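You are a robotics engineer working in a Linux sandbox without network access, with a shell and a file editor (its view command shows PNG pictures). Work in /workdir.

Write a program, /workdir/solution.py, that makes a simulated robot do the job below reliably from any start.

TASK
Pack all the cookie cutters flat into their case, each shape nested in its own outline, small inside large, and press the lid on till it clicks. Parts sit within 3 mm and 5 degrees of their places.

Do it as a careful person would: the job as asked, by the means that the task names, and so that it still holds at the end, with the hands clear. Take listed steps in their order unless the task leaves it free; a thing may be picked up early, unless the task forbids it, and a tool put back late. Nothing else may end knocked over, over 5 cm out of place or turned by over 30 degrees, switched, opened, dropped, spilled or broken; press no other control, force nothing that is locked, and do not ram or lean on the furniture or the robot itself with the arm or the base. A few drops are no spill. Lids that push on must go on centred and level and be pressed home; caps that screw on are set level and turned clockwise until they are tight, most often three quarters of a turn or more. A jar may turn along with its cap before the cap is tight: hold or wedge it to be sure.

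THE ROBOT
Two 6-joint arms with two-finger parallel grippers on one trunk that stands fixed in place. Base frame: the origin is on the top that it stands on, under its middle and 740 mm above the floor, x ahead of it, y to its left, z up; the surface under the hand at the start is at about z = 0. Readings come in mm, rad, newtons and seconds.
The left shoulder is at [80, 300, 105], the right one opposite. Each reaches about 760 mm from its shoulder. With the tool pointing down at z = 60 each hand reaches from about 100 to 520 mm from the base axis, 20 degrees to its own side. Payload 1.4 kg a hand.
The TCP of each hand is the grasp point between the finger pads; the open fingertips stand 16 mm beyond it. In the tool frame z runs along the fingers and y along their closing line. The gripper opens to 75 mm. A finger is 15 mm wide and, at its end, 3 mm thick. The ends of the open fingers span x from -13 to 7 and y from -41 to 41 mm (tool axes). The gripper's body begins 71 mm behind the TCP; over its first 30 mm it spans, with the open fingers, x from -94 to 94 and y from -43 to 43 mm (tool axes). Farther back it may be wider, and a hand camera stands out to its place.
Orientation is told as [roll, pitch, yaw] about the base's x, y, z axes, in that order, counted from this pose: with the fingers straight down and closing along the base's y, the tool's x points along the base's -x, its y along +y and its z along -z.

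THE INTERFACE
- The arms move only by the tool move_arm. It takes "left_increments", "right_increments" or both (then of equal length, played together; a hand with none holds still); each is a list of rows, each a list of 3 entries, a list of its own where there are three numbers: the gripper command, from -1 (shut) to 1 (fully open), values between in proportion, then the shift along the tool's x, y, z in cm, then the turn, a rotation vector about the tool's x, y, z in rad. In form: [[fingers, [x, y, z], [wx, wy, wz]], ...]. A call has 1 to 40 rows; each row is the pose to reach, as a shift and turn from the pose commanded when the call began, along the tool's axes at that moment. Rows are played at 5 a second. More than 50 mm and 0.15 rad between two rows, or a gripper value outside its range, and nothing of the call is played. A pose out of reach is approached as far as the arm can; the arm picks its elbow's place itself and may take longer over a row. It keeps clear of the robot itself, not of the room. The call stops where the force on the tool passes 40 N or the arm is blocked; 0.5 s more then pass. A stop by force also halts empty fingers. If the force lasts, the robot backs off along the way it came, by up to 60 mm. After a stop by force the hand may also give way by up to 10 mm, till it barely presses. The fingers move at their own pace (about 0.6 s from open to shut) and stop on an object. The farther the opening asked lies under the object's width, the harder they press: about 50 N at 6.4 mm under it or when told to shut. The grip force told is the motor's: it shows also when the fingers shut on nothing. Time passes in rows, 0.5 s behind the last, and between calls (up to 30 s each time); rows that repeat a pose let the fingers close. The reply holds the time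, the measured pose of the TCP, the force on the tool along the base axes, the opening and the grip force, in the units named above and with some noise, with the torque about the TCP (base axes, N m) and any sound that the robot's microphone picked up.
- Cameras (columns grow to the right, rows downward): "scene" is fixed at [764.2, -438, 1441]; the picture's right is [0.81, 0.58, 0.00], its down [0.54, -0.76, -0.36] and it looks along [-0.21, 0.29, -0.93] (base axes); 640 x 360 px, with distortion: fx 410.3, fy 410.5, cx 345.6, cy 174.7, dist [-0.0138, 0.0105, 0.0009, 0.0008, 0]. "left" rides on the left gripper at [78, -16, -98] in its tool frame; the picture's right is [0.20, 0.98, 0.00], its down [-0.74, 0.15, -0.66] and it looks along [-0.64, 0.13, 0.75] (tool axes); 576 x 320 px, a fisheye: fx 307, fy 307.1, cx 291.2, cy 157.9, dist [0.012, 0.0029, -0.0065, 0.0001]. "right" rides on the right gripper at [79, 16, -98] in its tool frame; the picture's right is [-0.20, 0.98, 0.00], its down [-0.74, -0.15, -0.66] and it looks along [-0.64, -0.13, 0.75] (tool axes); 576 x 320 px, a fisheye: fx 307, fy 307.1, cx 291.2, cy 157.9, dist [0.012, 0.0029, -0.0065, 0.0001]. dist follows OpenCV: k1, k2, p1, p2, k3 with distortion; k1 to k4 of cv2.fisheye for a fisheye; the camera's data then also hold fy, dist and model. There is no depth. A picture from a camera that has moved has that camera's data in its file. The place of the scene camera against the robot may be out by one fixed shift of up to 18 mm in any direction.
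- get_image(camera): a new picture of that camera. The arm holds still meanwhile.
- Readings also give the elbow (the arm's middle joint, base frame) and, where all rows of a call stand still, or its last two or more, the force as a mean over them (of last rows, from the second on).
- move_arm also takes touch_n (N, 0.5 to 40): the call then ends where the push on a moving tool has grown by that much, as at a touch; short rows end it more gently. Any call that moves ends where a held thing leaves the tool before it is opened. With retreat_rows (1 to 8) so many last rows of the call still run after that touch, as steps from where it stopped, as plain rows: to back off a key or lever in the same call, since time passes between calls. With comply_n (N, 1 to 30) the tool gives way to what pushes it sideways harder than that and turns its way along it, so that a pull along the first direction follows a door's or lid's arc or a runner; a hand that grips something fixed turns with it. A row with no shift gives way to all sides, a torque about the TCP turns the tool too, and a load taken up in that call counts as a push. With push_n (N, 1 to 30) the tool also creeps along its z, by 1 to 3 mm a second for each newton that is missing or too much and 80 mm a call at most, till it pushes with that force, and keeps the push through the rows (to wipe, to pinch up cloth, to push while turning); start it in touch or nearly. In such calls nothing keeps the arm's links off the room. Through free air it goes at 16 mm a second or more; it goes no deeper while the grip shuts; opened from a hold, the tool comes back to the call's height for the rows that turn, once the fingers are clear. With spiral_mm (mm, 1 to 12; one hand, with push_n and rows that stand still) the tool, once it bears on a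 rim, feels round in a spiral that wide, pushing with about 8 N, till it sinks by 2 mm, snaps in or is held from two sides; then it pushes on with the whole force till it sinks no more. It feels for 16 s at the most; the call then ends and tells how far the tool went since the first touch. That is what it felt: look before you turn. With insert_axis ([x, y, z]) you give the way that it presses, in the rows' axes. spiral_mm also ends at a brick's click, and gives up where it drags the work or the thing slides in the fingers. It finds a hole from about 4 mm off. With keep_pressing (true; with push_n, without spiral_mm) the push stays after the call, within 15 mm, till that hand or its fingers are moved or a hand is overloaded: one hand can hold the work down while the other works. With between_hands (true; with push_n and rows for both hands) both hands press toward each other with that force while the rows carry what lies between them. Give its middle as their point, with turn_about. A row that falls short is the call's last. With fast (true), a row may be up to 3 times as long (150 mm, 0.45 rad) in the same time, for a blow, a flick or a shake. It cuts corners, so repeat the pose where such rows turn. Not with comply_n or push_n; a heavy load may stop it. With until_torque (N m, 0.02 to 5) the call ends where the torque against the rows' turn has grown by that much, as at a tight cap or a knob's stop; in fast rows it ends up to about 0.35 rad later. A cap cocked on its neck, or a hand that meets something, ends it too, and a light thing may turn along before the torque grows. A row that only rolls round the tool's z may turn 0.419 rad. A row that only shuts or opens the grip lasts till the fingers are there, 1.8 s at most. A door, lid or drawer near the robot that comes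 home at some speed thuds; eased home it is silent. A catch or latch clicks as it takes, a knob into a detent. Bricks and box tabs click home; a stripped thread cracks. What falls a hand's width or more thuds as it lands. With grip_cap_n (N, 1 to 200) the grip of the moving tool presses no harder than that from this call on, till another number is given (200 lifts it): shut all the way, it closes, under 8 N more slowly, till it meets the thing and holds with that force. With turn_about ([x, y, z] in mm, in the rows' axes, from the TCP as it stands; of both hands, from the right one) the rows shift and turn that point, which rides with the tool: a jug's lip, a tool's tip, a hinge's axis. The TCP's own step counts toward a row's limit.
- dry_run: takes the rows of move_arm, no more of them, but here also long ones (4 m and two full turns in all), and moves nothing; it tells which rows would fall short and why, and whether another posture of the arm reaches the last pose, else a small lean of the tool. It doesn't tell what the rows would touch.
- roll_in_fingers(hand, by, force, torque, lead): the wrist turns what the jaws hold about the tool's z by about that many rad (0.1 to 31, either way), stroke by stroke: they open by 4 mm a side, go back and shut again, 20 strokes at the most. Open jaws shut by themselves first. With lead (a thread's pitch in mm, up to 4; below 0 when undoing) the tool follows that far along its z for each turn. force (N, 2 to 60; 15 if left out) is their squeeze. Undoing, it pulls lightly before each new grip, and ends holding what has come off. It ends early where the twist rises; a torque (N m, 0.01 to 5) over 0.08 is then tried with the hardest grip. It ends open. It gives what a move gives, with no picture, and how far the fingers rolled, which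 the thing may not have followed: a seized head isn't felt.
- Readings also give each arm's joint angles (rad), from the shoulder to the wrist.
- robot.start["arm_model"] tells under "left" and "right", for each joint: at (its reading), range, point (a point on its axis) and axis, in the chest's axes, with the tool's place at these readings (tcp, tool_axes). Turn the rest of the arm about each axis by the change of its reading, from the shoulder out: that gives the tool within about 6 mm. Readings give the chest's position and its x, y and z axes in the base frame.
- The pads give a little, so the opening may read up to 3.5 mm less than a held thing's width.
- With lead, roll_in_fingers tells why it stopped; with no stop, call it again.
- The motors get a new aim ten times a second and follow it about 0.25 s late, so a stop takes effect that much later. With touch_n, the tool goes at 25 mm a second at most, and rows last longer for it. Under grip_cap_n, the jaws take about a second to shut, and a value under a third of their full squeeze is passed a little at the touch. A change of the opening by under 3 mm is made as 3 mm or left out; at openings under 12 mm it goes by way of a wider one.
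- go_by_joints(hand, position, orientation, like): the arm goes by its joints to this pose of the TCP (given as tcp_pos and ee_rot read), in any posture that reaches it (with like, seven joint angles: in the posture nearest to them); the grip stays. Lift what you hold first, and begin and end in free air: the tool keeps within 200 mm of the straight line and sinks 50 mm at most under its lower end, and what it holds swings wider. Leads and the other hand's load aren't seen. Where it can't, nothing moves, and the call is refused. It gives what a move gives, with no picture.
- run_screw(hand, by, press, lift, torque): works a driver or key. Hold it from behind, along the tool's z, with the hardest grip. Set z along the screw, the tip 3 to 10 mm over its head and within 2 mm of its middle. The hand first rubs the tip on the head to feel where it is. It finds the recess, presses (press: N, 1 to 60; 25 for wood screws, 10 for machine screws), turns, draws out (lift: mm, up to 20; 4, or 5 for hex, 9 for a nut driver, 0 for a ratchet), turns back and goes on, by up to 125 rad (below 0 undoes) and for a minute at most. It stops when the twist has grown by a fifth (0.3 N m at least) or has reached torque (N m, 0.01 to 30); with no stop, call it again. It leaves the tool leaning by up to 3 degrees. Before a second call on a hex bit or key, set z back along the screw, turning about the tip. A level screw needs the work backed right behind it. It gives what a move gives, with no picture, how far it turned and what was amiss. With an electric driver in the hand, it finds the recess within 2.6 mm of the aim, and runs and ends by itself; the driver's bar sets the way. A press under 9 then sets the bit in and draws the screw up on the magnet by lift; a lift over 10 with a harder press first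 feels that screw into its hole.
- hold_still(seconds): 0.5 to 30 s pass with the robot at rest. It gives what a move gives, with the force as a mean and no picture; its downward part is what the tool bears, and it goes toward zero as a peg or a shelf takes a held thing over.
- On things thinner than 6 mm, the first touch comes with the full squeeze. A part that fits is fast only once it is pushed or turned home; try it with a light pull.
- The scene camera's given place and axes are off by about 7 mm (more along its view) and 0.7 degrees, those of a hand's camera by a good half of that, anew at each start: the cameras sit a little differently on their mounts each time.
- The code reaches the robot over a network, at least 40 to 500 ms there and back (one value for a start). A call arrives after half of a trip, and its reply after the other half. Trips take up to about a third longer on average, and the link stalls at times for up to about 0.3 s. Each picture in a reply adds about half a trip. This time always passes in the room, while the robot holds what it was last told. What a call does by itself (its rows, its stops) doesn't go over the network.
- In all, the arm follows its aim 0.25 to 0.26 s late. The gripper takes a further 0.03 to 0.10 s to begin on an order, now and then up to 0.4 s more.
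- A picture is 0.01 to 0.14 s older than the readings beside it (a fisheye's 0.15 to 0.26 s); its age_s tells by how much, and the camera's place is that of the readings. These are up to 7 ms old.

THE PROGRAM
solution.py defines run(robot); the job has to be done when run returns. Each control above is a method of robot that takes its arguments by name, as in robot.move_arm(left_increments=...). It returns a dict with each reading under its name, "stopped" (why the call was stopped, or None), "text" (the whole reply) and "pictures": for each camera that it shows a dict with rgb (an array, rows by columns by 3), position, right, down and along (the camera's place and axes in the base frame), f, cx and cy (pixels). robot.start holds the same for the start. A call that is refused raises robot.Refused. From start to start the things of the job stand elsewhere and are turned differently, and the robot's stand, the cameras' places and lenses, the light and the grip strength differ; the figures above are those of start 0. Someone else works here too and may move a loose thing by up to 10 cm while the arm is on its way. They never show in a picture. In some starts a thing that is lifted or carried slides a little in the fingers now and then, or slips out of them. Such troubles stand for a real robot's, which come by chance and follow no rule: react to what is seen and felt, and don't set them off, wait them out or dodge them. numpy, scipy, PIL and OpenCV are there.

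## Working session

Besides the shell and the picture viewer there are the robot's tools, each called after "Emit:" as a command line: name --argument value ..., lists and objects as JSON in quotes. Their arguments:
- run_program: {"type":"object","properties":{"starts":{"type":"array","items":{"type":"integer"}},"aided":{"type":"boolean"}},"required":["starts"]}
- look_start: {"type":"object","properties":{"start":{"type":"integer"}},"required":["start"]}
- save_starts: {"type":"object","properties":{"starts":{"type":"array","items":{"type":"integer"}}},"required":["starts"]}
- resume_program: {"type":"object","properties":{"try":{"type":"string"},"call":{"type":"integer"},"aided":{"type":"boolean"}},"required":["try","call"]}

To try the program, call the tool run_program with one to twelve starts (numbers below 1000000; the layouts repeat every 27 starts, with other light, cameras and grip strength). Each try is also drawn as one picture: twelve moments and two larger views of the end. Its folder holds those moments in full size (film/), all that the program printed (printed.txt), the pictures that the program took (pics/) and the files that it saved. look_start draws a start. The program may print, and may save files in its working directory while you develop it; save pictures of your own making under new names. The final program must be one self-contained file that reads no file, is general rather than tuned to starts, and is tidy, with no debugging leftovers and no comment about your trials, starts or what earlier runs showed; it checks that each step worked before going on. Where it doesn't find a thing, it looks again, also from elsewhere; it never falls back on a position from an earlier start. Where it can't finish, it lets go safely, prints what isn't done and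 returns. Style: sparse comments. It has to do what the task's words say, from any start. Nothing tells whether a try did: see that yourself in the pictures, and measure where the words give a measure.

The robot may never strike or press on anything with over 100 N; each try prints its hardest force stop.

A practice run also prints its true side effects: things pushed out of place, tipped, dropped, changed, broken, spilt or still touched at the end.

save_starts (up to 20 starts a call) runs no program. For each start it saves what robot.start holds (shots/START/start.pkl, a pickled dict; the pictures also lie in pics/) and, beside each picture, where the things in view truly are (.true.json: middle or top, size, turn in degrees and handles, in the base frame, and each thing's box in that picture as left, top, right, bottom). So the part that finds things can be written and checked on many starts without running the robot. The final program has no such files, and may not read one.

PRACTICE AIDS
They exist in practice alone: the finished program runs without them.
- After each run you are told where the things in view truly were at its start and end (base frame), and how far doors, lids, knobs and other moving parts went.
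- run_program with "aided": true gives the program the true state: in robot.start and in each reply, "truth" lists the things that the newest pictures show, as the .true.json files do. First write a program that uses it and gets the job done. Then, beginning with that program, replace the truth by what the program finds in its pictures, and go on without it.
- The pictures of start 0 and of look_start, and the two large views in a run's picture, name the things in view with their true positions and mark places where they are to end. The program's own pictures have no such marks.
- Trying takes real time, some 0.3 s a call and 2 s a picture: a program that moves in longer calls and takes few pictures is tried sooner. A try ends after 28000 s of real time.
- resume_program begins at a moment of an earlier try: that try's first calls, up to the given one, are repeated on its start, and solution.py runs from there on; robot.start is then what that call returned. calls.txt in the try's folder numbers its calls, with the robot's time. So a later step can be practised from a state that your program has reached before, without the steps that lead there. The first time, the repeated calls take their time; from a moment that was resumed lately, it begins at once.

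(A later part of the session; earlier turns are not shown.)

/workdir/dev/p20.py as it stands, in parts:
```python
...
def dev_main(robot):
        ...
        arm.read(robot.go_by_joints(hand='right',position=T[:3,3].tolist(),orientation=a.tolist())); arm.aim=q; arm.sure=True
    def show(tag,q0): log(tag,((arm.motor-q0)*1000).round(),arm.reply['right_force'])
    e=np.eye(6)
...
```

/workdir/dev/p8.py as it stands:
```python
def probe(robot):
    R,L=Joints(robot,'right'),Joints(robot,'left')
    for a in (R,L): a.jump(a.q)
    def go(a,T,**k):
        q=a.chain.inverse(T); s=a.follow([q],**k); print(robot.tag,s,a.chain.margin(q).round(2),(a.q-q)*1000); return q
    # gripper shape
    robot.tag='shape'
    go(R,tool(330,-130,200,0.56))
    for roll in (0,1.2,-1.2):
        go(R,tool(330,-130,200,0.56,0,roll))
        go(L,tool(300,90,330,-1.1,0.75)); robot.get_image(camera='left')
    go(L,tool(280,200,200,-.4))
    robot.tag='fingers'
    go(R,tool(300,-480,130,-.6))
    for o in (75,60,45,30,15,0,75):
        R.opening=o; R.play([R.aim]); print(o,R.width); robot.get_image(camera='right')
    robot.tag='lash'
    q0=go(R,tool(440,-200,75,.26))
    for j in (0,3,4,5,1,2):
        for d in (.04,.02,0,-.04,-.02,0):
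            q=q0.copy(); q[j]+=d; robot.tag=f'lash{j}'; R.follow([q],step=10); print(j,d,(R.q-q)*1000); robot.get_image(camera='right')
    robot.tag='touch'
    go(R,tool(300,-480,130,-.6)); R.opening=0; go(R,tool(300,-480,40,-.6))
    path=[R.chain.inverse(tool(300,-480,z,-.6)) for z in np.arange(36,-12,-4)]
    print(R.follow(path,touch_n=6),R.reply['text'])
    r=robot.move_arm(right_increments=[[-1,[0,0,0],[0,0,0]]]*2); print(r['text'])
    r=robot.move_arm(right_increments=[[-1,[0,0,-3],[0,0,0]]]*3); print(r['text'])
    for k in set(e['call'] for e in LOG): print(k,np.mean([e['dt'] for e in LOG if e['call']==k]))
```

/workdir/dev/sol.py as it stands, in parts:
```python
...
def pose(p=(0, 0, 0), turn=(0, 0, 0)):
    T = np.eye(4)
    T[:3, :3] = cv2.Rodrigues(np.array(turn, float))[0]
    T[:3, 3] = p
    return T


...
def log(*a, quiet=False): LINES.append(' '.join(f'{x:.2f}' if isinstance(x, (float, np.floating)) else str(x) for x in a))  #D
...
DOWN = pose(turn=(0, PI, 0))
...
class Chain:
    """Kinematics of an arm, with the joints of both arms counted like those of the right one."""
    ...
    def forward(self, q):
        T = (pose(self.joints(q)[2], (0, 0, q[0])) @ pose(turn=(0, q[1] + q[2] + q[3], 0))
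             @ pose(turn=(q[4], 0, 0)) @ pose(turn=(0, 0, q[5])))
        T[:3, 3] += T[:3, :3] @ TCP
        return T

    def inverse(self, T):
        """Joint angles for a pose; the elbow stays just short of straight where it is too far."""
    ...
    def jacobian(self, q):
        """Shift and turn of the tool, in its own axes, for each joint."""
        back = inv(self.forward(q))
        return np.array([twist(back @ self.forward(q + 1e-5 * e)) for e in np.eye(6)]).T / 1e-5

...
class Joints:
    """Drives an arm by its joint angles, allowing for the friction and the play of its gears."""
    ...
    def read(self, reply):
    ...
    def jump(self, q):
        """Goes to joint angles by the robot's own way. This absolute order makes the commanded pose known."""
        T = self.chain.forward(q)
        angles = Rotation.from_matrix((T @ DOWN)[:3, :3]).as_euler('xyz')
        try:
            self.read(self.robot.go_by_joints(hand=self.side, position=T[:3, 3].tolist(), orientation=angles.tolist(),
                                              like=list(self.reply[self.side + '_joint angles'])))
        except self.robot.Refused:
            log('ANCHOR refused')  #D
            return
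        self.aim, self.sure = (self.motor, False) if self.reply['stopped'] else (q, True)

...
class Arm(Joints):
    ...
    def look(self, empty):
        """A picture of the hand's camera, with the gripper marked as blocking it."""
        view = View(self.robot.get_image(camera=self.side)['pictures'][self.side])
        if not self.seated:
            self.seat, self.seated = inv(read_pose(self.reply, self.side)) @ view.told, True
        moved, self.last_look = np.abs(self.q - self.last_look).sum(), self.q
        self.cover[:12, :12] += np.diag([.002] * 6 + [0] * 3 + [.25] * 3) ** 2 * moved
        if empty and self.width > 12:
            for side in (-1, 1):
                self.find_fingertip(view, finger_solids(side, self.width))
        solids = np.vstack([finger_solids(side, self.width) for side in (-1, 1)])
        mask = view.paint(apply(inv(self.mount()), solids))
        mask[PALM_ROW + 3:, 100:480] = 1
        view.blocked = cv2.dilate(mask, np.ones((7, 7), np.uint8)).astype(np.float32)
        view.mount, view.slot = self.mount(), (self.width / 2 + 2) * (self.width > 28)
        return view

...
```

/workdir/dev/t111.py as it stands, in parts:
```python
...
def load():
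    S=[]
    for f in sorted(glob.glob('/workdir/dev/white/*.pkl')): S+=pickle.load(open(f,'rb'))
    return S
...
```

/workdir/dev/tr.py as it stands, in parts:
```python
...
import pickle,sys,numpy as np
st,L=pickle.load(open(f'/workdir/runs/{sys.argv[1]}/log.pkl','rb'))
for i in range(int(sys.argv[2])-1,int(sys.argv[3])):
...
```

```bash
cd /workdir; sed -n 596,720p runs/056_start276/log.txt | grep -v "^case\|^tip" | cut -c1-190
```

```text
follow [ 0.  -2.3  9.5 -3.1 -0.  -2.1] [ 0 -1 -1  1  0  0]
#364 right
held 0.93 90 [-0.8 -0.5  0.7 11.6 -5.2 -2.9]
follow [  0.5  -8.4   6.8 -19.    2.    2.7] [-1  1 -1 -1  1  1]
#368 right
held 0.92 89 [-0.   0.  -0.1  0.1  0.4  0.3]
  nest 2 True 0.92 0.92 71 [-1.2 -1.  -0.4 -2.5 -0.1 -8.6]
line up 21.00 20.96 [  3.8   3.3  14.9  27.5 -55.7   7.5] 11.59
follow [ 1.7 -0.4 -3.5 -6.8  1.   2.5] [-1  1 -1  1  0  1]
nudge [0.  9.8 0.  7.2 4.2 0. ] [-0.2 18.6 22.3  4.1  5.7 -1.4] [ 0.  23.4  0.  17.3 18.   0. ]
nudge [  0.  -12.    0.  -15.1  -2.3   0. ] [  1.  -24.6  15.7 -25.3  -5.9   0.3] [ 0.  32.4  0.  14.6 19.8  0. ]
nudge [0.  0.  0.  0.  3.6 0. ] [ 0.8 -0.7  6.5  0.1  4.8 -0.3] [ 0.   0.   0.   0.  15.8  0. ]
nudge [ 0.  -5.7  0.  -4.6  0.   3.5] [-0.4 -0.2 -0.2 -0.4 -1.7  2.8] [ 0.  26.4  0.   8.6  0.  20.6]
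nudge [ 0.  -5.4  0.  -3.7  0.  -4.7] [  0.3 -12.3   9.3  -6.9   1.4  -4.3] [ 0.  30.5  0.  13.6  0.  20.7]
nudge [ 0.   0.   0.  -3.5  0.   4.2] [ 0.5  0.   8.2 -2.9  0.5  4.7] [ 0.   0.   0.   9.4  0.  21.3]
#376 right
held 0.86 83 [-0.2 -0.1  0.2 -0.8 -0.8 -2.4]
  nest 2 False 0.83 0.53 10 [ -2.1  -1.7  -0.1  -0.7  -1.3 -19. ]
line up 21.00 4.36 [-1.8 -0.8 -0.1 -1.6 -3.5 -4.8] 3.61
nudge [ 0.   0.   0.  -7.1  0.  -4.1] [-1.3  0.4 -1.1 -2.4 -1.6 -5.1] [ 0.   0.   0.  10.2  0.  21.2]
nudge [ 0.   0.   0.  -3.5  0.  -4.2] [ 0.5  0.2  0.4 -6.5  1.9 -5. ] [ 0.   0.   0.  15.2  0.  20.2]
nudge [0.  0.  0.  2.1 0.  7.1] [ 1.1 -0.6  0.5  6.9 -0.1  8.4] [ 0.   0.   0.  21.4  0.  20.8]
nudge [ 0.   0.   0.  -5.1  0.   0. ] [-1.2  0.3 -0.7 -2.9 -1.9 -0.2] [ 0.   0.   0.  11.2  0.   0. ]
#381 right
held 0.88 85 [-0.  -0.   0.  -0.1 -0.1 -1.2]
  nest 2 False 0.92 0.47 11 [-1.8 -1.3 -0.1 -0.  -0.6 14.5]
line up 21.00 4.64 [-0.8 -0.4 -0.   0.1 -7.4 -5.4] 1.63
nudge [ 0.   0.   0.  -3.8  0.   0. ] [ 0.4  0.   3.9 -7.3  0.3 -0.1] [ 0.   0.   0.  14.2  0.   0. ]
#384 right
held 0.88 85 [ 0.   0.  -0.  -0.2  0.3 -0.2]
  nest 2 False 0.83 0.50 10 [-1.8 -1.3 -0.1 -0.4 -0.9 15.1]
line up 21.00 3.64 [  0.2   0.2  -0.9   1.  -11.   -7.2] 0.77
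nudge [0.  7.6 0.  0.  0.  0. ] [ 1.6  6.5 -3.5  0.7  0.3  0.5] [ 0. 18.  0.  0.  0.  0.]
nudge [0.  7.6 0.  0.  0.  0. ] [ 0.8 -0.2  1.5 -0.6  0.1 -0.5] [ 0.  18.8  0.   0.   0.   0. ]
nudge [0.  7.6 0.  0.  0.  0. ] [-1.1  0.3 -0.4 -0.  -0.1  0.3] [ 0.  18.8  0.   0.   0.   0. ]
nudge [0.  7.6 0.  0.  0.  0. ] [ 0.9  0.7 -1.5 -0.1  0.1  0.3] [ 0.  18.8  0.   0.   0.   0. ]
nudge [0.  7.6 0.  0.  0.  0. ] [-0.8 -0.3 -0.1  0.1 -0.3 -0.2] [ 0.  18.8  0.   0.   0.   0. ]
nudge [0.  7.6 0.  0.  0.  0. ] [-0.8  0.4 -4.9 -0.2 -0.3 -0.1] [ 0.  18.8  0.   0.   0.   0. ]
#391 right
held 0.89 85 [-0.1 -0.1  0.  -3.1  3.  -0.2]
  nest 2 False 0.75 0.44 9 [-1.8 -1.2 -0.1 -0.4 -0.9 11.8]
passed 22.00 [  1.9   1.2  23.7   5.8 -19.5  -7.1]
nudge [0.  0.  0.  8.6 0.  0. ] [ 0.5  0.  -1.6 12.7  0.6 -0.2] [ 0.   0.   0.  15.4  0.   0. ]
nudge [ 0.  -5.3  0.   0.   0.   0. ] [ 0.3 -0.9 -1.9  1.2 -0.3  0.2] [ 0.  25.3  0.   0.   0.   0. ]
nudge [ 0.  -3.4  0.   0.   0.   0. ] [ -1.1   0.1 -13.5   3.7  -0.3  -0. ] [ 0.  28.6  0.   0.   0.   0. ]
follow [  2.2  -1.7   6.7 -12.5   2.7   0.4] [-1  1 -1  1 -1 -1]
#396 right
held 0.90 87 [ 0.2  0.2 -0.2  4.2 -1.9  2.9]
  nest 2 True 0.88 0.33 68 [-2.1 -1.2 -0.3  1.7  1.5 14.4]
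line up 21.00 25.26 [  1.5   1.4  19.2  -0.9  -3.6 -21.8] 9.55
follow [  2.4   0.4  17.1 -14.3   0.2   1.6] [-1 -1  1 -1 -1 -1]
nudge [ 0.   0.   0.   0.   6.  -4.6] [ 1.6  2.  16.6 -5.2  7.2 -4.9] [ 0.   0.   0.   0.  14.  19.3]
nudge [  0.  -11.6   0.   -7.1   0.    5. ] [ -1.6 -10.6  -3.1  -2.5  -0.1   2.1] [ 0.  28.6  0.   9.5  0.  19.5]
nudge [ 0.   0.   0.  -2.1  0.   0. ] [ 0.6  0.5 -0.7  0.1 -0.2 -0.5] [ 0.   0.   0.  14.5  0.   0. ]
#401 right
held 0.89 86 [-0.2 -0.2  0.2 -0.2 -1.3 -3.6]
  nest 2 False 0.93 0.00 25 [  0.4  -0.1   0.   -0.7  -0.8 -10. ]
line up 21.00 5.86 [-2.7 -1.5  0.  -3.7 -0.4 27.3] 5.82
nudge [  0.    0.    0.  -13.5   5.3  23.7] [  2.    0.   -0.1 -17.5   6.9  26.2] [ 0.   0.   0.  17.3 12.1 22.4]
nudge [0.  0.  0.  3.4 0.  3.4] [ 0.7  0.6 -1.3  1.7 -0.4  3.7] [ 0.   0.   0.  10.   0.  19.9]
nudge [0.  0.  0.  2.6 0.  0. ] [-0.  -0.1  3.1  0.4  0.3 -0.1] [ 0.   0.   0.  12.2  0.   0. ]
#405 right
held 0.89 86 [ 0.   0.  -0.   0.3 -0.1  0. ]
  nest 2 False 0.89 0.89 24 [  0.5  -0.   -0.1  -0.5  -1.3 -10.4]
line up 21.00 5.67 [-0.3  0.  -0.   6.  -5.9 -0.2] 0.53
nudge [0.  7.6 0.  0.  0.  0. ] [-0.7  0.4  7.3 -1.  -0.6  0.1] [ 0.  18.8  0.   0.   0.   0. ]
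nudge [0.  7.6 0.  0.  0.  0. ] [-0.9  7.4  1.7 -0.6 -0.9 -0.3] [ 0.  23.8  0.   0.   0.   0. ]
#408 right
held 0.91 83 [-0.1  0.  -0.1 -2.   4.3  0.3]
  nest 2 False 0.89 0.81 24 [ 0.6 -0.1 -0.1 -0.6 -1.1 -6.2]
passed 22.00 [-1.4 -0.5 20.1  3.4 -3.7 -6.7]
nudge [  0.  -11.8   0.    0.    0.    0. ] [-0.5 -4.2 -2.1  0.9 -0.1  0. ] [ 0.  29.4  0.   0.   0.   0. ]
nudge [ 0.  -6.4  0.   0.   0.   0. ] [ 1.4 -6.9 -0.4  0.   0.   0.5] [ 0.  34.4  0.   0.   0.   0. ]
follow [ -0.7   8.6 -16.1  11.6   0.3  -1.1] [ 0  1 -1  1  1  0]
#412 right
held 0.90 87 [ 0.3  0.2 -0.1  5.7 -5.9  4.3]
  nest 2 True 0.92 0.92 70 [ 0.6  0.  -0.2 -2.8  2.  -1.9]
line up 21.00 25.41 [-0.9 -1.  19.4 -2.1  1.8 -9.1] 9.18
follow [ 0.1 -0.5 12.5  3.7  1.3 -3.1] [ 0 -1  1 -1 -1 -1]
nudge [  0.    0.    0.  -13.8   0.    6.3] [ -0.1   2.4   9.7 -24.5  -2.2   5.9] [ 0.   0.   0.  12.1  0.  19.6]
nudge [ 0.  -5.1  0.   3.5  0.  -6.3] [  3.2 -15.5  14.5   1.5   0.7  -4.5] [ 0.  34.4  0.  15.3  0.  19. ]
nudge [ 0.   0.   0.  -7.3  0.   0. ] [ -0.4   1.   18.9 -13.6  -0.3   0.3] [0.  0.  0.  6.1 0.  0. ]
nudge [ 0.  -7.6  0.  -8.   0.   0. ] [ -1.3 -16.7  -3.5  -7.8   0.2  -0.3] [ 0.  28.4  0.   0.1  0.   0. ]
nudge [ 0.  10.7  0.   2.3  0.   0. ] [-0.8 15.8 -1.5  3.9 -0.5 -1.3] [ 0.  23.8  0.  17.9  0.   0. ]
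nudge [ 0.  -4.6  0.   0.   0.   0. ] [-1.6  0.6  4.6 -1.3 -0.3  0. ] [ 0.  22.4  0.   0.   0.   0. ]
nudge [ 0.  -7.1  0.  -2.5  0.   0. ] [ 1.9 -1.  -2.2 -1.9  1.   0.2] [ 0.  26.3  0.   0.4  0.   0. ]
#421 right
held 0.89 86 [-0.2 -0.1  0.2 -1.7  1.  -3.6]
  nest 2 False 0.89 0.85 24 [ 0.5  0.1 -0.  -0.3 -1.3 -8.1]
line up 21.00 2.97 [ 0.3 -0.2 -1.5 -2.2  0.5  4.6] 1.03
nudge [0.  7.6 0.  0.  0.  0. ] [ 0.6  6.7 -1.9  0.6 -0.1  0.3] [ 0. 20.  0.  0.  0.  0.]
nudge [0.  7.6 0.  0.  0.  0. ] [  1.4  32.7 -16.8   4.4  -0.2   1.2] [ 0.  20.6  0.   0.   0.   0. ]
nudge [  0.  -13.1   0.    0.    0.    0. ] [  0.7 -25.3  23.1 -10.5   0.    0.1] [ 0.  30.8  0.   0.   0.   0. ]
#425 right
held 0.95 86 [ 0.  -0.  -0.1 -5.3  5.1 -1.3]
  nest 2 False 0.74 0.16 25 [ 2.5  1.1 -0.1 -0.8  1.  -4.9]
passed 22.00 [-1.6 -1.1 15.2 -3.8  5.7  3.4]
SHEPHERD small heart cutter [2.5 1.1]
#426 right
held 0.95 86 [-0.  -0.   0.  -0.2  0.1 -0. ]
line up 6.00 9.09 [  0.8  -0.2   3.1 -14.9  20.6  -3.4] 2.14
nudge [ 0.   5.7  0.   0.  -2.8  0. ] [-0.1  3.   6.8 -2.5 -2.  -0.3] [ 0.  20.6  0.   0.  14.5  0. ]
nudge [ 0.   0.   0.  -2.4  0.   0. ] [ -0.4   0.5  14.5 -10.6  -0.1   0.4] [0. 0. 0. 6. 0. 0.]
nudge [ 0.  -8.5  0.  -1.9  0.   0. ] [ -1.2 -15.9  10.    0.4  -0.1  -0.2] [ 0.  30.8  0.   0.   0.   0. ]
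nudge [ 0.   0.   0.  -8.7  0.   0. ] [ -0.    0.1   8.7 -10.1  -0.1   0.1] [0.  0.  0.  3.1 0.  0. ]
#431 right
held 0.94 89 [ 0.1 -0.   0.1  0.7 -7.9 -3.4]
line up 6.00 4.75 [ -0.9  -0.7   0.  -14.1  15.7  -5.8] 2.15
nudge [ 0.   0.   0.  -4.2  0.   0. ] [-0.7  0.3 -0.9  0.1  0.1 -0.2] [0.  0.  0.  1.4 0.  0. ]
nudge [ 0.   0.   0.  -3.6  0.   0. ] [ 0.6 -0.2 -2.2 -0.2  0.4  0.4] [0.  0.  0.  6.4 0.  0. ]
nudge [ 0.   0.   0.   0.  -3.5 -9.7] [  0.3   0.3   2.3   0.1  -1.9 -11.6] [ 0.   0.   0.   0.  15.7 20.9]
```

```bash
cd /workdir; cat > dev/t120.py <<'E'
import re,glob,numpy as np,sys
np.set_printoptions(precision=1,suppress=True,linewidth=200)
for f in sorted(glob.glob('/workdir/runs/04[4-7]_*/log.txt')+glob.glob('/workdir/runs/05[6-9]_*/log.txt')+glob.glob('/workdir/runs/06*_*/log.txt')):
    if len(sys.argv)>1 and not any(a in f for a in sys.argv[1:]): continue
    A=[];lu=0
    for l in open(f):
        lu+=l.startswith('line up')
        if l.startswith('nudge'):
            A.append([np.array(x.split(),float) for x in re.findall(r'\[(.*?)\]',l)])
    if len(A)<60: continue
    A=np.array(A); t,m=A[:,0],A[:,1]; s=f.split('/')[-2]+f' n{len(A)} lu{lu}'
    for j in (1,2,3):
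        u=t[:,j]==0; s+=f' | J{j+1} idle {m[u,j].mean():.1f}±{m[u,j].std():.1f} >6:{(m[u,j]>6).mean():.2f}/{(m[u,j]<-6).mean():.2f} act {(m-t)[~u,j].std():.1f}'
    print(s)
E
python3 dev/t120.py 047 056
```

```text
047_start216 n150 lu50 | J2 idle 0.1±0.7 >6:0.00/0.00 act 3.3 | J3 idle -0.2±1.1 >6:0.00/0.01 act 4.3 | J4 idle 0.4±0.9 >6:0.00/0.00 act 3.0
047_start217 n248 lu77 | J2 idle -0.1±0.5 >6:0.00/0.00 act 4.7 | J3 idle -0.3±0.7 >6:0.00/0.00 act 5.0 | J4 idle 0.4±1.0 >6:0.00/0.00 act 3.1
047_start220 n178 lu56 | J2 idle -0.3±1.0 >6:0.00/0.02 act 3.5 | J3 idle -0.5±4.6 >6:0.01/0.02 act 3.9 | J4 idle 0.3±1.0 >6:0.00/0.00 act 3.6
047_start221 n152 lu57 | J2 idle -0.1±0.5 >6:0.00/0.00 act 3.0 | J3 idle 0.0±0.6 >6:0.00/0.00 act 3.5 | J4 idle 0.2±0.8 >6:0.00/0.00 act 2.5
047_start225 n196 lu52 | J2 idle -0.2±0.7 >6:0.00/0.00 act 4.0 | J3 idle 0.2±1.4 >6:0.01/0.00 act 6.6 | J4 idle 0.2±1.0 >6:0.00/0.00 act 3.6
047_start228 n189 lu62 | J2 idle -0.0±0.4 >6:0.00/0.00 act 3.9 | J3 idle 0.5±1.2 >6:0.01/0.00 act 3.6 | J4 idle -0.3±1.0 >6:0.00/0.00 act 2.9
047_start229 n166 lu51 | J2 idle -0.1±0.6 >6:0.00/0.00 act 4.1 | J3 idle 0.1±1.0 >6:0.01/0.00 act 4.2 | J4 idle 0.2±1.1 >6:0.00/0.00 act 4.0
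047_start230 n144 lu49 | J2 idle -0.0±0.7 >6:0.00/0.00 act 3.9 | J3 idle -0.2±1.2 >6:0.00/0.01 act 4.4 | J4 idle 0.4±1.3 >6:0.01/0.00 act 2.8
047_start232 n176 lu56 | J2 idle -0.1±0.6 >6:0.00/0.00 act 4.1 | J3 idle -0.1±0.7 >6:0.00/0.00 act 3.5 | J4 idle 0.4±0.8 >6:0.00/0.00 act 3.0
047_start234 n156 lu49 | J2 idle -0.0±0.6 >6:0.00/0.00 act 3.3 | J3 idle 0.3±0.9 >6:0.00/0.00 act 6.8 | J4 idle -0.1±0.9 >6:0.00/0.00 act 3.0
047_start235 n176 lu58 | J2 idle -0.1±0.4 >6:0.00/0.00 act 3.6 | J3 idle 0.2±1.0 >6:0.01/0.00 act 3.4 | J4 idle 0.2±0.9 >6:0.00/0.00 act 2.7
056_start270 n258 lu94 | J2 idle -0.4±2.2 >6:0.00/0.02 act 5.9 | J3 idle 0.4±4.3 >6:0.04/0.02 act 8.9 | J4 idle 0.0±2.9 >6:0.02/0.02 act 5.8
056_start276 n160 lu47 | J2 idle 0.0±0.7 >6:0.00/0.00 act 12.2 | J3 idle 1.5±17.4 >6:0.21/0.11 act 5.1 | J4 idle 0.1±8.8 >6:0.04/0.03 act 8.5
056_start282 n158 lu53 | J2 idle -0.2±0.5 >6:0.00/0.00 act 3.3 | J3 idle 0.2±0.7 >6:0.00/0.00 act 5.6 | J4 idle -0.1±0.8 >6:0.00/0.00 act 2.5
056_start283 n155 lu47 | J2 idle -0.1±0.6 >6:0.00/0.00 act 3.2 | J3 idle 0.0±0.5 >6:0.00/0.00 act 6.5 | J4 idle 0.2±0.8 >6:0.00/0.00 act 3.2
056_start284 n318 lu106 | J2 idle -0.0±0.5 >6:0.00/0.00 act 4.9 | J3 idle -0.3±1.3 >6:0.00/0.01 act 2.4 | J4 idle 0.4±1.4 >6:0.01/0.00 act 3.6
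056_start285 n239 lu85 | J2 idle -0.1±1.0 >6:0.00/0.00 act 3.4 | J3 idle 0.6±1.1 >6:0.00/0.00 act 6.6 | J4 idle -0.1±1.0 >6:0.00/0.00 act 3.5
056_start286 n191 lu53 | J2 idle 0.0±0.9 >6:0.00/0.00 act 4.6 | J3 idle -0.1±0.8 >6:0.00/0.00 act 4.5 | J4 idle 0.2±1.0 >6:0.00/0.00 act 2.9
056_start303 n229 lu67 | J2 idle -0.1±0.8 >6:0.00/0.00 act 6.4 | J3 idle -0.6±7.0 >6:0.07/0.12 act 6.5 | J4 idle 0.5±1.9 >6:0.03/0.01 act 5.3
```

```bash
cd /workdir; cat src/40_kin.py; python3 - <<'E'
import re,numpy as np
for run in ('056_start276','056_start303'):
    cur='';S={}
    for l in open(f'/workdir/runs/{run}/log.txt'):
        if l.startswith('pick'): cur='P '+' '.join(l.split()[1:3])+' q'+l.split(' q ')[1].split(']')[0]; 
        if l.startswith('take'): cur='I '+' '.join(l.split()[1:3])
        if l.startswith('nudge'):
            t,m,_=[np.array(x.split(),float) for x in re.findall(r'\[(.*?)\]',l)]
            if t[2]==0: S.setdefault(cur,[]).append(int(m[2]))
    for k,v in S.items(): print(k,v[:40])
E
```

```text
# ---------------------------------------------------------------- the arms

SHOULDER, UPPER_ARM, FOREARM, FOREARM_BEND, WRIST = 20., 264., 252.2, .2402, 73.9
TCP = np.array([44.1, 0., 166.3])
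DOWN = pose(turn=(0, PI, 0))
BY_BASE, BY_SHOULDER, BY_WRIST = np.eye(6)[[0, 1, 3]]


class Chain:
    """Kinematics of an arm, with the joints of both arms counted like those of the right one."""

    def __init__(self, start, side):
        model = start['arm_model'][side]
        self.base = np.array(start['chest position']) + np.r_[model['point'][0][:2], model['point'][1][2]]
        limits = np.array(model['range'])[[0, 1, 3, 4, 5, 6]] - np.array([0, 0, 0, 0, PI / 2, 0])[:, None]
        if side == 'left':
            limits[0] = -limits[0, ::-1]
        self.low, self.high = limits.T
        self.low[2] = FOREARM_BEND + .1

    def joints(self, q):
        """Places of the elbow, the wrist's first joint and its middle."""
        a = np.array([q[1], q[1] + q[2] - FOREARM_BEND, q[1] + q[2] + q[3]])
        links = np.array([UPPER_ARM, FOREARM, WRIST])
        r = SHOULDER + np.cumsum(links * np.sin(a))
        return self.base + np.c_[r * np.cos(q[0]), r * np.sin(q[0]), np.cumsum(links * np.cos(a))]

    def loads(self, q):
        """Measures of the weight that hangs on the shoulder, the elbow and the wrist."""
        elbow, wrist, hand = norm((self.joints(q) - self.base)[:, :2]) * np.r_[np.sign(q[1] + .08), 1, 1]
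        hand += 55 * np.sin(q[1] + q[2] + q[3])
        return np.array([hand + .8 * wrist + 1.2 * elbow, hand + .8 * wrist - 1.8 * elbow, hand - wrist]) / 1000

    def forward(self, q):
        T = (pose(self.joints(q)[2], (0, 0, q[0])) @ pose(turn=(0, q[1] + q[2] + q[3], 0))
             @ pose(turn=(q[4], 0, 0)) @ pose(turn=(0, 0, q[5])))
        T[:3, 3] += T[:3, :3] @ TCP
        return T

    def inverse(self, T):
        """Joint angles for a pose; the elbow stays just short of straight where it is too far."""
        w = apply(T, -TCP) - self.base
        swing = np.arctan2(w[1], w[0])
        M = flat(0, 0, -swing)[:3, :3] @ T[:3, :3]
        pitch = np.arctan2(M[0, 2], M[2, 2]) % (2 * PI)
        r, z = np.hypot(*w[:2]) - SHOULDER - WRIST * np.sin(pitch), w[2] - WRIST * np.cos(pitch)
        bend = np.arccos(np.clip((r * r + z * z - UPPER_ARM ** 2 - FOREARM ** 2) / (2 * UPPER_ARM * FOREARM), -1, .989))
        lift = np.arctan2(r, z) - np.arctan2(FOREARM * np.sin(bend), UPPER_ARM + FOREARM * np.cos(bend))
        return np.array([swing, lift, bend + FOREARM_BEND, pitch - lift - bend - FOREARM_BEND,
                         -np.arcsin(np.clip(M[1, 2], -1, 1)), np.arctan2(M[1, 0], M[1, 1])])

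    def jacobian(self, q):
        """Shift and turn of the tool, in its own axes, for each joint."""
        back = inv(self.forward(q))
        return np.array([twist(back @ self.forward(q + 1e-5 * e)) for e in np.eye(6)]).T / 1e-5

    def margin(self, q):
        """How far the joints stay from their ends and the elbow from straight."""
        return min((q - self.low).min(), (self.high - q).min(), (q[2] - FOREARM_BEND - .12) / 2)


def read_pose(reply, side):
    T = pose(reply[side + '_tcp_pos'])
    T[:3, :3] = Rotation.from_euler('xyz', reply[side + '_ee_rot']).as_matrix() @ DOWN[:3, :3]
    return T


I tiny round [0, 0, 0, 0]
I small heart [5, 0, 12]
I small square [0, -3, 0, 0, 0, 0, -3]
P small star q[841.4 948.2 904.8 698.8 306.7 502.3 [-1]
I small star [0, 0, 0, 0, 0, 1, 0, -1]
P small round q[   43.5   976.1  1012.6   392.     55.6 -1461.7 [-2, 0]
I small round [1, 0, 1, 0, 0, 7, 0, 0, 0, 0, 0, 0, 0, 1, 0, 1, 0, 2]
I medium star [10, 4, 0, 0, 0, 0, 3, 0, 1, 0, 0, 0, 0, 0, 0, 0, 0, 0, 0, 5]
P medium heart q[  933.6   289.4  1884.8   750.   -392.6 -1040.7 [0]
I medium heart [22, 15, 6, 0, 9, 8, -1, 0, 0, 0, 3, -3, 1, 0, -1, 0, -4, -1, -1, -13, 16, -3, 0, 0, -1, 3, 7, 1, -2, 0, 9, 14, 18, -3, -1, 4, -2, -1, -16, 23]
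I tiny round [0, 0, 0, 0, 0, 0, 0]
I small heart [0, 5, 0, 0, 0, 0, 2, 3]
I small square [0, 0, 5, 0, 0, 0, 0, 0, 0, 1, 0, 0]
I small star [-1, 2, 2, 0, 0, 0, 0]
P small round q[   37.6   966.4  1031.1   381.2    34.7 -1481.2 [2, 0, 0]
P small round q[-288.9  776.1 1138.2 1206.4  -16.9  254.4 [-1]
I small round [1, -1, 0, 0, 0, 0, 0, 1, 0, 0, 0, 0]
I medium star [2, 0, 0, 0, 0, 0, 0, 0, 0, 0, 0, 0]
I medium round [0, 0, 0, 0, 1, 0, 0, 0, 0]
I medium heart [-2, 9, 12, -2, 0, 4, -5, -14, -9, -7, -4, 6, 6, 15, 5, 0, 0, 1, 0, -5, -21, -1, 1, 9, 0, 0, 0, 2, 0, -2, 12, -1, 0, 0, -3, -3, 0, 0, 0]
I medium square [2, 0, -1, 0, 1, 11, 2, 0, -7, 12, 0, 0, -11, -6, 2, 18, 2, 0, 2, 1, -1, 0, -4]
I large star [-5, 0, 2, 3, 1, 0, 0, 0, -7, -10]
I large heart [-3, 0, 0, 0, 0, 0, 0, 0, 0, 3, 1, 0, 14, 3, 0, 0, 0, 0, 0]
P large square q[ 956.1  945.3 1014.4  521.8  397.9 1863.5 [0, -1, 1]
I large square [-18, -21, -22, -40, 17, -2, -8, -7, -24, 0, -14, -14, -14, -25, 0, -3, 0, -8, -8, 16, 31, 0, 1, 10, -7, -3, -13, -5, -9, 0, 4, -11]
P large round q[  218.3  1197.6   699.4   316.4   -83.9 -1587.8 [3, 0]
I large round [1, 0, 0, 0, 0, -1, 0, 0, 0, -1]
P lid [811.6 q[ -320.1  1202.7   981.7  -306.8  -235.8 -1613.2 [5, 0]
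P lid [823.4 q[ -316.4  1257.    875.9  -255.4  -242.2 -1621.9 [9, 0]
P lid [818.5 q[-294.6 1264.3  864.9 -252.7  248.5 1647.9 [-1, 1]
P lid [822.6 q[-292.  1254.   881.5 -257.6  253.  1651.1 [-2, 0]
P lid [828.4 q[ -319.1  1247.8   894.2  -264.1  -243.  -1624.3 [3, 1]
```

```bash
cd /workdir/dev; cat > t121.py <<'E'
"""t121 RUN a b: assumed aim (peak, end) minus motor, per call"""
import pickle,sys,numpy as np
from sol import *
st,L=pickle.load(open(f'/workdir/runs/{sys.argv[1]}/log.pkl','rb')); a,b=map(int,sys.argv[2:4])
J=Joints.__new__(Joints); J.side='right'; J.chain=Chain(st,'right'); J.q=np.zeros(6); J.heard=''
A=None
for n,e in enumerate(L[:b],1):
    if 'r' not in e or e['call'] in('dry_run','get_image'): continue
    kw=e['kw']
    if e['call']=='go_by_joints':
        if kw['hand']!='right': continue
        A=pose(kw['position']); A[:3,:3]=Rotation.from_euler('xyz',kw['orientation']).as_matrix()@DOWN[:3,:3]; rows=[A]
    elif 'right_increments' in kw:
        rows=[A@pose(np.array(r[1])*10,r[2]) for r in kw['right_increments']]; A=rows[-1]
    else: continue
    before=getattr(J,'motor',np.zeros(6)); J.read(e['r'])
    if n>=a:
        Q=np.array([J.chain.inverse(T) for T in rows])
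        print(n,e['call'][:2],len(rows),'q',(J.motor[1:4]*1000).round(),'min3 %.0f'%(Q[:,2].min()*1000),'first-before',((Q[0]-before)[1:4]*1000).round(),'end-motor',((Q[-1]-J.motor)[1:4]*1000).round(),'moved',((J.motor-before)[1:4]*1000).round(),np.round(e['r']['right_force']),e['r']['text'].split('chest axes')[-1].split('\n',1)[-1][:80].replace('\n',' ') if e['call'][0]=='g' else '')
E
python3 t121.py 056_start276 362 440
```

```text
362 mo 1 q [ 293. 1878.  757.] min3 1878 first-before [ 0. -2.  7.] end-motor [-1. -0.  6.] moved [ 1. -1.  1.] [-2. -1.  0.] 
363 mo 6 q [ 238. 1741.  955.] min3 1715 first-before [-23. -32.  39.] end-motor [-14. -25.  13.] moved [ -55. -138.  198.] [-0. -0. -3.] 
366 mo 14 q [861. 827. 961.] min3 801 first-before [ 56. -82. -16.] end-motor [ 28. -25.   4.] moved [ 623. -914.    7.] [-9. -5. -2.] 
367 go 1 q [861. 824. 962.] min3 827 first-before [-0.  0. -0.] end-motor [-0.  3. -1.] moved [ 0. -3.  1.] [1. 0. 0.] : [[1.0, 0.0, 0.0], [0.0, 1.0, 0.0], [0.0, 0.0, 1.0]]
369 mo 12 q [ 936.  709. 1054.] min3 694 first-before [ 11. -12.  11.] end-motor [ 25. -15.  18.] moved [  75. -115.   91.] [-7. -3. -2.] 
370 mo 3 q [ 954.  731. 1058.] min3 709 first-before [53.  0. 33.] end-motor [ -9. -22.   3.] moved [19. 22.  4.] [10.  5.  2.] 
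371 mo 3 q [ 930.  747. 1032.] min3 731 first-before [-72.   0. -48.] end-motor [ 13. -16.  10.] moved [-25.  16. -25.] [3. 2. 2.] 
372 mo 3 q [ 929.  753. 1033.] min3 747 first-before [-0.  0. -0.] end-motor [ 1. -7. -0.] moved [-1.  7.  0.] [ 1.  0. -0.] 
373 mo 3 q [ 929.  753. 1032.] min3 753 first-before [-53.   0. -19.] end-motor [-6.  0. -4.] moved [-0. -0. -0.] [-3. -1. -1.] 
374 mo 3 q [ 916.  763. 1025.] min3 753 first-before [-60.   0. -22.] end-motor [ 7. -9.  3.] moved [-12.   9.  -7.] [2. 0. 0.] 
375 mo 3 q [ 916.  771. 1022.] min3 763 first-before [ -0.   0. -17.] end-motor [-0. -8. -1.] moved [ 0.  8. -3.] [-4. -3. -2.] 
377 mo 3 q [ 917.  770. 1020.] min3 771 first-before [ -0.   0. -26.] end-motor [-0.  1. -5.] moved [ 0. -1. -2.] [4. 3. 2.] 
378 mo 3 q [ 917.  770. 1014.] min3 770 first-before [ -0.   0. -23.] end-motor [-0. -0.  3.] moved [ 0.  0. -7.] [2. 0. 0.] 
379 mo 3 q [ 916.  771. 1020.] min3 770 first-before [-0.  0. 26.] end-motor [ 1. -1. -5.] moved [-1.  1.  7.] [-1. -0. -0.] 
380 mo 3 q [ 916.  770. 1018.] min3 771 first-before [ -0.   0. -23.] end-motor [-0.  1. -2.] moved [ 0. -1. -3.] [3. 1. 0.] 
382 go 1 q [ 916.  771. 1017.] min3 770 first-before [-0.  0. -0.] end-motor [ 0. -1.  0.] moved [-0.  1. -0.] [-1.  0. -0.] : [[1.0, 0.0, 0.0], [0.0, 1.0, 0.0], [0.0, 0.0, 1.0]]
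383 mo 3 q [ 916.  775. 1010.] min3 771 first-before [ -0.   0. -23.] end-motor [-0. -4.  4.] moved [ 0.  4. -7.] [-1.  0. -2.] 
385 mo 3 q [ 923.  771. 1011.] min3 775 first-before [41. -0. -0.] end-motor [ 1.  4. -1.] moved [ 6. -4.  1.] [1. 1. 1.] 
386 mo 3 q [ 923.  773. 1010.] min3 771 first-before [42. -0. -0.] end-motor [ 8. -1.  1.] moved [-0.  1. -1.] [-6. -4. -2.] 
387 mo 3 q [ 923.  772. 1010.] min3 773 first-before [42.  0. -0.] end-motor [7. 0. 0.] moved [ 0. -0. -0.] [-6. -3. -1.] 
388 mo 3 q [ 924.  771. 1010.] min3 772 first-before [42.  0. -0.] end-motor [7. 2. 0.] moved [ 1. -2. -0.] [-5. -2. -1.] 
389 mo 3 q [ 923.  770. 1010.] min3 771 first-before [42. -0.  0.] end-motor [ 8.  0. -0.] moved [-0. -0.  0.] [-3. -1. -1.] 
390 mo 3 q [ 924.  766. 1010.] min3 770 first-before [42.  0. -0.] end-motor [7. 5. 0.] moved [ 0. -5. -0.] [-8. -4. -2.] 
392 mo 3 q [ 924.  764. 1022.] min3 766 first-before [-0.  0. 35.] end-motor [-0.  2. -4.] moved [ 0. -2. 13.] [-0. -0.  0.] 
393 mo 3 q [ 923.  762. 1024.] min3 764 first-before [-51.   0.  -0.] end-motor [-4.  2. -1.] moved [-1. -2.  1.] [-3. -2. -2.] 
394 mo 3 q [ 923.  749. 1027.] min3 762 first-before [-54.  -0.  -0.] end-motor [-4. 14. -4.] moved [  0. -14.   4.] [-6. -3. -2.] 
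395 mo 20 q [ 975.  579. 1154.] min3 555 first-before [ 2. -0.  7.] end-motor [ 27. -24.  25.] moved [  52. -169.  127.] [-4. -2. -1.] 
397 mo 19 q [ 940.  723. 1054.] min3 563 first-before [ 22. -16.  19.] end-motor [-25.  -6.  -1.] moved [ -35.  144. -101.] [ 0.  1. -1.] 
398 mo 3 q [ 942.  740. 1049.] min3 723 first-before [-0.  0. -0.] end-motor [ -2. -17.   5.] moved [ 2. 17. -5.] [8. 3. 3.] 
399 mo 3 q [ 931.  737. 1046.] min3 740 first-before [-65.   0. -25.] end-motor [-1.  3. -5.] moved [-11.  -3.  -3.] [-4. -2. -2.] 
400 mo 3 q [ 932.  736. 1046.] min3 737 first-before [ -0.   0. -19.] end-motor [-1.  1. -2.] moved [ 1. -1.  0.] [-3. -1. -0.] 
402 mo 3 q [ 932.  736. 1029.] min3 736 first-before [ -0.   0. -47.] end-motor [-0.  0.  4.] moved [  0.  -0. -17.] [-2. -1. -1.] 
403 mo 3 q [ 932.  735. 1030.] min3 736 first-before [-0.  0. 18.] end-motor [-1.  1.  2.] moved [ 1. -1.  2.] [1. 1. 1.] 
404 mo 3 q [ 932.  738. 1031.] min3 735 first-before [-0.  0. 18.] end-motor [ 0. -3.  2.] moved [-0.  3.  0.] [1. 1. 0.] 
406 mo 3 q [ 933.  745. 1030.] min3 738 first-before [42.  0. -0.] end-motor [ 7. -7.  1.] moved [ 0.  7. -1.] [-2. -1. -1.] 
407 mo 3 q [ 940.  747. 1029.] min3 745 first-before [51.  0. -0.] end-motor [ 0. -2.  1.] moved [ 7.  2. -1.] [-2. -1. -0.] 
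409 mo 3 q [ 936.  745. 1030.] min3 747 first-before [-66.   0.  -0.] end-motor [-8.  2. -1.] moved [-4. -2.  1.] [4. 3. 2.] 
410 mo 3 q [ 929.  744. 1030.] min3 745 first-before [-68.   0.  -0.] end-motor [ 0.  0. -0.] moved [-7. -0.  0.] [3. 1. 1.] 
411 mo 24 q [1009.  511. 1199.] min3 508 first-before [  6. -13.  10.] end-motor [18. -4.  4.] moved [  80. -233.  169.] [-8. -4. -2.] 
413 mo 19 q [ 977.  646. 1110.] min3 514 first-before [14.  3. -1.] end-motor [-24.  -4. -16.] moved [-32. 135. -89.] [-2. -0. -2.] 
414 mo 3 q [ 980.  656. 1085.] min3 646 first-before [ -0.   0. -43.] end-motor [ -2. -10.  11.] moved [  2.  10. -25.] [-1. -0. -0.] 
415 mo 3 q [ 964.  670. 1087.] min3 656 first-before [-67.   0.  23.] end-motor [ 10. -14.   2.] moved [-15.  14.   1.] [2. 1. 2.] 
416 mo 3 q [ 965.  689. 1073.] min3 670 first-before [ -0.   0. -22.] end-motor [ -1. -19.   6.] moved [  1.  19. -14.] [5. 2. 1.] 
417 mo 3 q [ 949.  686. 1065.] min3 689 first-before [-60.  -0. -18.] end-motor [ 9.  4. -0.] moved [-17.  -4.  -8.] [-7. -3. -2.] 
418 mo 3 q [ 964.  684. 1069.] min3 686 first-before [55. -0. 23.] end-motor [-5.  2. -2.] moved [16. -2.  4.] [-1. -0.  0.] 
419 mo 3 q [ 965.  689. 1068.] min3 684 first-before [-45.  -0.   0.] end-motor [-5. -5.  1.] moved [ 1.  5. -1.] [5. 3. 2.] 
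420 mo 3 q [ 964.  687. 1066.] min3 689 first-before [-55.  -0.  -6.] end-motor [-6.  2. -1.] moved [-1. -2. -2.] [-2. -1. -2.] 
422 mo 3 q [ 971.  685. 1067.] min3 687 first-before [45. -0.  0.] end-motor [ 1.  2. -1.] moved [ 7. -2.  1.] [2. 2. 3.] 
423 mo 3 q [1003.  668. 1071.] min3 685 first-before [46. -0.  0.] end-motor [-25.  17.  -4.] moved [ 33. -17.   4.] [6. 3. 2.] 
424 mo 3 q [ 978.  691. 1060.] min3 668 first-before [-71.  -0.   0.] end-motor [ 12. -23.  11.] moved [-25.  23. -11.] [ 1. -1.  0.] 
427 mo 3 q [ 981.  698. 1058.] min3 691 first-before [44. -0.  0.] end-motor [ 3. -7.  3.] moved [ 3.  7. -3.] [5. 3. 2.] 
428 mo 3 q [ 981.  712. 1047.] min3 698 first-before [  0.  -0. -11.] end-motor [ -0. -14.   8.] moved [  0.  14. -11.] [ 0.  1. -0.] 
429 mo 3 q [ 966.  722. 1048.] min3 712 first-before [-65.  -0.  -4.] end-motor [  7. -10.  -2.] moved [-16.  10.   0.] [4. 2. 2.] 
430 mo 3 q [ 966.  731. 1038.] min3 722 first-before [  0.  -0. -23.] end-motor [-0. -9.  1.] moved [  0.   9. -10.] [-3.  0. -1.] 
432 mo 3 q [ 966.  730. 1038.] min3 731 first-before [  0.  -0. -11.] end-motor [-0.  1. -4.] moved [ 0. -1.  0.] [3. 2. 1.] 
433 mo 3 q [ 966.  728. 1037.] min3 730 first-before [  0.  -0. -14.] end-motor [ 0.  2. -3.] moved [-0. -2. -0.] [4. 3. 2.] 
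434 mo 3 q [ 966.  730. 1038.] min3 728 first-before [ 0. -0.  0.] end-motor [-0. -2. -0.] moved [0. 2. 0.] [-2. -1. -2.] 
435 mo 3 q [ 967.  711. 1040.] min3 730 first-before [  0.  -0. -19.] end-motor [-1. 20. -6.] moved [  1. -20.   2.] [-0. -0.  0.] 
437 go 1 q [ 966.  712. 1040.] min3 711 first-before [-0.  0.  0.] end-motor [ 1. -1.  0.] moved [-1.  1. -0.] [ 1. -0. -1.] : [[1.0, 0.0, 0.0], [0.0, 1.0, 0.0], [0.0, 0.0, 1.0]]
438 mo 3 q [ 962.  720. 1035.] min3 712 first-before [49.  0. 26.] end-motor [11. -9. 10.] moved [-4.  9. -5.] [6. 4. 4.] 
439 mo 3 q [ 955.  732. 1027.] min3 720 first-before [58.  0. 29.] end-motor [ 13. -12.  12.] moved [-6. 12. -8.] [7. 3. 3.] 
440 mo 3 q [ 964.  705. 1038.] min3 732 first-before [67.  0. 32.] end-motor [-1. 27. -8.] moved [  8. -27.  11.] [-8. -4. -3.] 
```

```bash
cd /workdir/dev; cat > t122.py <<'E'
"""t122 RUN a b: assumed aim minus motor against what the torques tell"""
import pickle,sys,numpy as np
from sol import *
np.set_printoptions(precision=0)
st,L=pickle.load(open(f'/workdir/runs/{sys.argv[1]}/log.pkl','rb')); a,b=map(int,sys.argv[2:4])
J=Joints.__new__(Joints); J.side='right'; J.chain=Chain(st,'right'); J.q=np.zeros(6); J.heard=''
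A=None
for n,e in enumerate(L[:b],1):
    if 'r' not in e or e['call'] in('dry_run',): continue
    kw=e['kw']
    if e['call']=='go_by_joints':
        if kw['hand']!='right': continue
        A=pose(kw['position']); A[:3,:3]=Rotation.from_euler('xyz',kw['orientation']).as_matrix()@DOWN[:3,:3]; rows=[A]
    elif 'right_increments' in kw:
        rows=[A@pose(np.array(r[1])*10,r[2]) for r in kw['right_increments']]; A=rows[-1]
    elif A is None: continue
    before=getattr(J,'motor',np.zeros(6)); J.read(e['r']); r=e['r']
    if n>=a:
        T=J.chain.forward(J.motor); R=T[:3,:3]
        tau=-J.chain.jacobian(J.motor).T@np.r_[R.T@r['right_force'],R.T@r['right_wrist_torque']*1000]
        ass=(J.chain.inverse(A)-J.motor)*1000
        print(n,e['call'][:2],'q3 %.0f'%(J.motor[2]*1000),'assumed',ass[1:4].round(),'told',(tau/J.STIFFNESS*1000)[1:4].round(),'diff',(tau/J.STIFFNESS*1000-ass)[1:4].round(),'moved',((J.motor-before)[1:4]*1000).round())
E
python3 t122.py 056_start276 366 412
```

```text
Traceback (most recent call last):
  File "/workdir/dev/t122.py", line 17, in <module>
    before=getattr(J,'motor',np.zeros(6)); J.read(e['r']); r=e['r']
                                           ~~~~~~^^^^^^^^
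  File "/workdir/dev/sol.py", line 577, in read
    q = np.array(reply[self.side + '_joint angles'])[[0, 1, 3, 4, 5, 6]] - [0, 0, 0, 0, PI / 2, 0]
                 ~~~~~^^^^^^^^^^^^^^^^^^^^^^^^^^^^^
KeyError: 'right_joint angles'
```

```bash
cd /workdir/dev; sed -i "s/in('dry_run',)/in('dry_run','get_image')/" t122.py; python3 t122.py 056_start276 366 412
```

```text
366 mo q3 827 assumed [ 28. -25.   4.] told [ -18.  -34. -209.] diff [ -46.   -9. -213.] moved [ 623. -914.    7.]
367 go q3 824 assumed [-0.  3. -1.] told [ 3.  3. 13.] diff [ 4.  0. 14.] moved [ 0. -3.  1.]
369 mo q3 709 assumed [ 25. -15.  18.] told [ -16.  -25. -152.] diff [ -41.  -10. -170.] moved [  75. -115.   91.]
370 mo q3 731 assumed [ -9. -22.   3.] told [ 20.  35. 218.] diff [ 28.  57. 215.] moved [19. 22.  4.]
371 mo q3 747 assumed [ 13. -16.  10.] told [13. 15. 78.] diff [ 0. 31. 67.] moved [-25.  16. -25.]
372 mo q3 753 assumed [ 1. -7. -0.] told [-2.  0. 10.] diff [-2.  7. 10.] moved [-1.  7.  0.]
373 mo q3 753 assumed [-6.  0. -4.] told [-11. -14. -72.] diff [ -5. -14. -68.] moved [-0. -0. -0.]
374 mo q3 763 assumed [ 7. -9.  3.] told [ 1.  6. 42.] diff [-6. 15. 39.] moved [-12.   9.  -7.]
375 mo q3 771 assumed [-0. -8. -1.] told [ -18.  -22. -113.] diff [ -18.  -14. -113.] moved [ 0.  8. -3.]
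377 mo q3 770 assumed [-0.  1. -5.] told [ 15.  21. 115.] diff [ 16.  20. 120.] moved [ 0. -1. -2.]
378 mo q3 770 assumed [-0. -0.  3.] told [ 4.  7. 41.] diff [ 4.  7. 38.] moved [ 0.  0. -7.]
379 mo q3 771 assumed [ 1. -1. -5.] told [ -4.  -6. -32.] diff [ -5.  -5. -27.] moved [-1.  1.  7.]
380 mo q3 770 assumed [-0.  1. -2.] told [ 4.  9. 56.] diff [ 5.  8. 58.] moved [ 0. -1. -3.]
382 go q3 771 assumed [ 0. -1.  0.] told [ -2.  -2. -11.] diff [ -2.  -2. -11.] moved [-0.  1. -0.]
383 mo q3 775 assumed [-0. -4.  4.] told [-12.  -9. -23.] diff [-12.  -5. -26.] moved [ 0.  4. -7.]
385 mo q3 771 assumed [ 1.  4. -1.] told [ 8.  7. 26.] diff [ 7.  4. 27.] moved [ 6. -4.  1.]
386 mo q3 773 assumed [ 8. -1.  1.] told [ -15.  -24. -141.] diff [ -22.  -22. -141.] moved [-0.  1. -1.]
387 mo q3 772 assumed [7. 0. 0.] told [ -12.  -21. -124.] diff [ -20.  -21. -124.] moved [ 0. -0. -0.]
388 mo q3 771 assumed [7. 2. 0.] told [ -12.  -18. -104.] diff [ -19.  -20. -104.] moved [ 1. -2. -0.]
389 mo q3 770 assumed [ 8.  0. -0.] told [ -7. -12. -73.] diff [-15. -12. -73.] moved [-0. -0.  0.]
390 mo q3 766 assumed [7. 5. 0.] told [ -21.  -32. -186.] diff [ -28.  -37. -187.] moved [ 0. -5. -0.]
392 mo q3 764 assumed [-0.  2. -4.] told [ 2.  0. -7.] diff [ 2. -1. -3.] moved [ 0. -2. 13.]
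393 mo q3 762 assumed [-4.  2. -1.] told [-13. -16. -79.] diff [ -9. -18. -78.] moved [-1. -2.  1.]
394 mo q3 749 assumed [-4. 14. -4.] told [ -19.  -27. -149.] diff [ -15.  -40. -145.] moved [  0. -14.   4.]
395 mo q3 579 assumed [ 27. -24.  25.] told [ -7. -13. -91.] diff [ -34.   12. -117.] moved [  52. -169.  127.]
397 mo q3 723 assumed [-25.  -6.  -1.] told [-9. -4.  8.] diff [16.  2.  9.] moved [ -35.  144. -101.]
398 mo q3 740 assumed [ -2. -17.   5.] told [ 22.  30. 165.] diff [ 24.  47. 160.] moved [ 2. 17. -5.]
399 mo q3 737 assumed [-1.  3. -5.] told [ -17.  -21. -106.] diff [ -16.  -24. -101.] moved [-11.  -3.  -3.]
400 mo q3 736 assumed [-1.  1. -2.] told [ -3.  -8. -59.] diff [ -3.  -9. -57.] moved [ 1. -1.  0.]
402 mo q3 736 assumed [-0.  0.  4.] told [ -6.  -8. -42.] diff [ -6.  -8. -46.] moved [  0.  -0. -17.]
403 mo q3 735 assumed [-1.  1.  2.] told [ 9.  9. 41.] diff [ 9.  8. 39.] moved [ 1. -1.  2.]
404 mo q3 738 assumed [ 0. -3.  2.] told [ 1.  4. 29.] diff [ 0.  7. 27.] moved [-0.  3.  0.]
406 mo q3 745 assumed [ 7. -7.  1.] told [ -7.  -8. -39.] diff [-15.  -1. -40.] moved [ 0.  7. -1.]
407 mo q3 747 assumed [ 0. -2.  1.] told [ -2.  -5. -33.] diff [ -2.  -3. -34.] moved [ 7.  2. -1.]
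409 mo q3 745 assumed [-8.  2. -1.] told [13. 17. 91.] diff [21. 15. 92.] moved [-4. -2.  1.]
410 mo q3 744 assumed [ 0.  0. -0.] told [11. 13. 69.] diff [10. 13. 69.] moved [-7. -0.  0.]
411 mo q3 511 assumed [18. -4.  4.] told [ -18.  -27. -186.] diff [ -36.  -24. -190.] moved [  80. -233.  169.]
```

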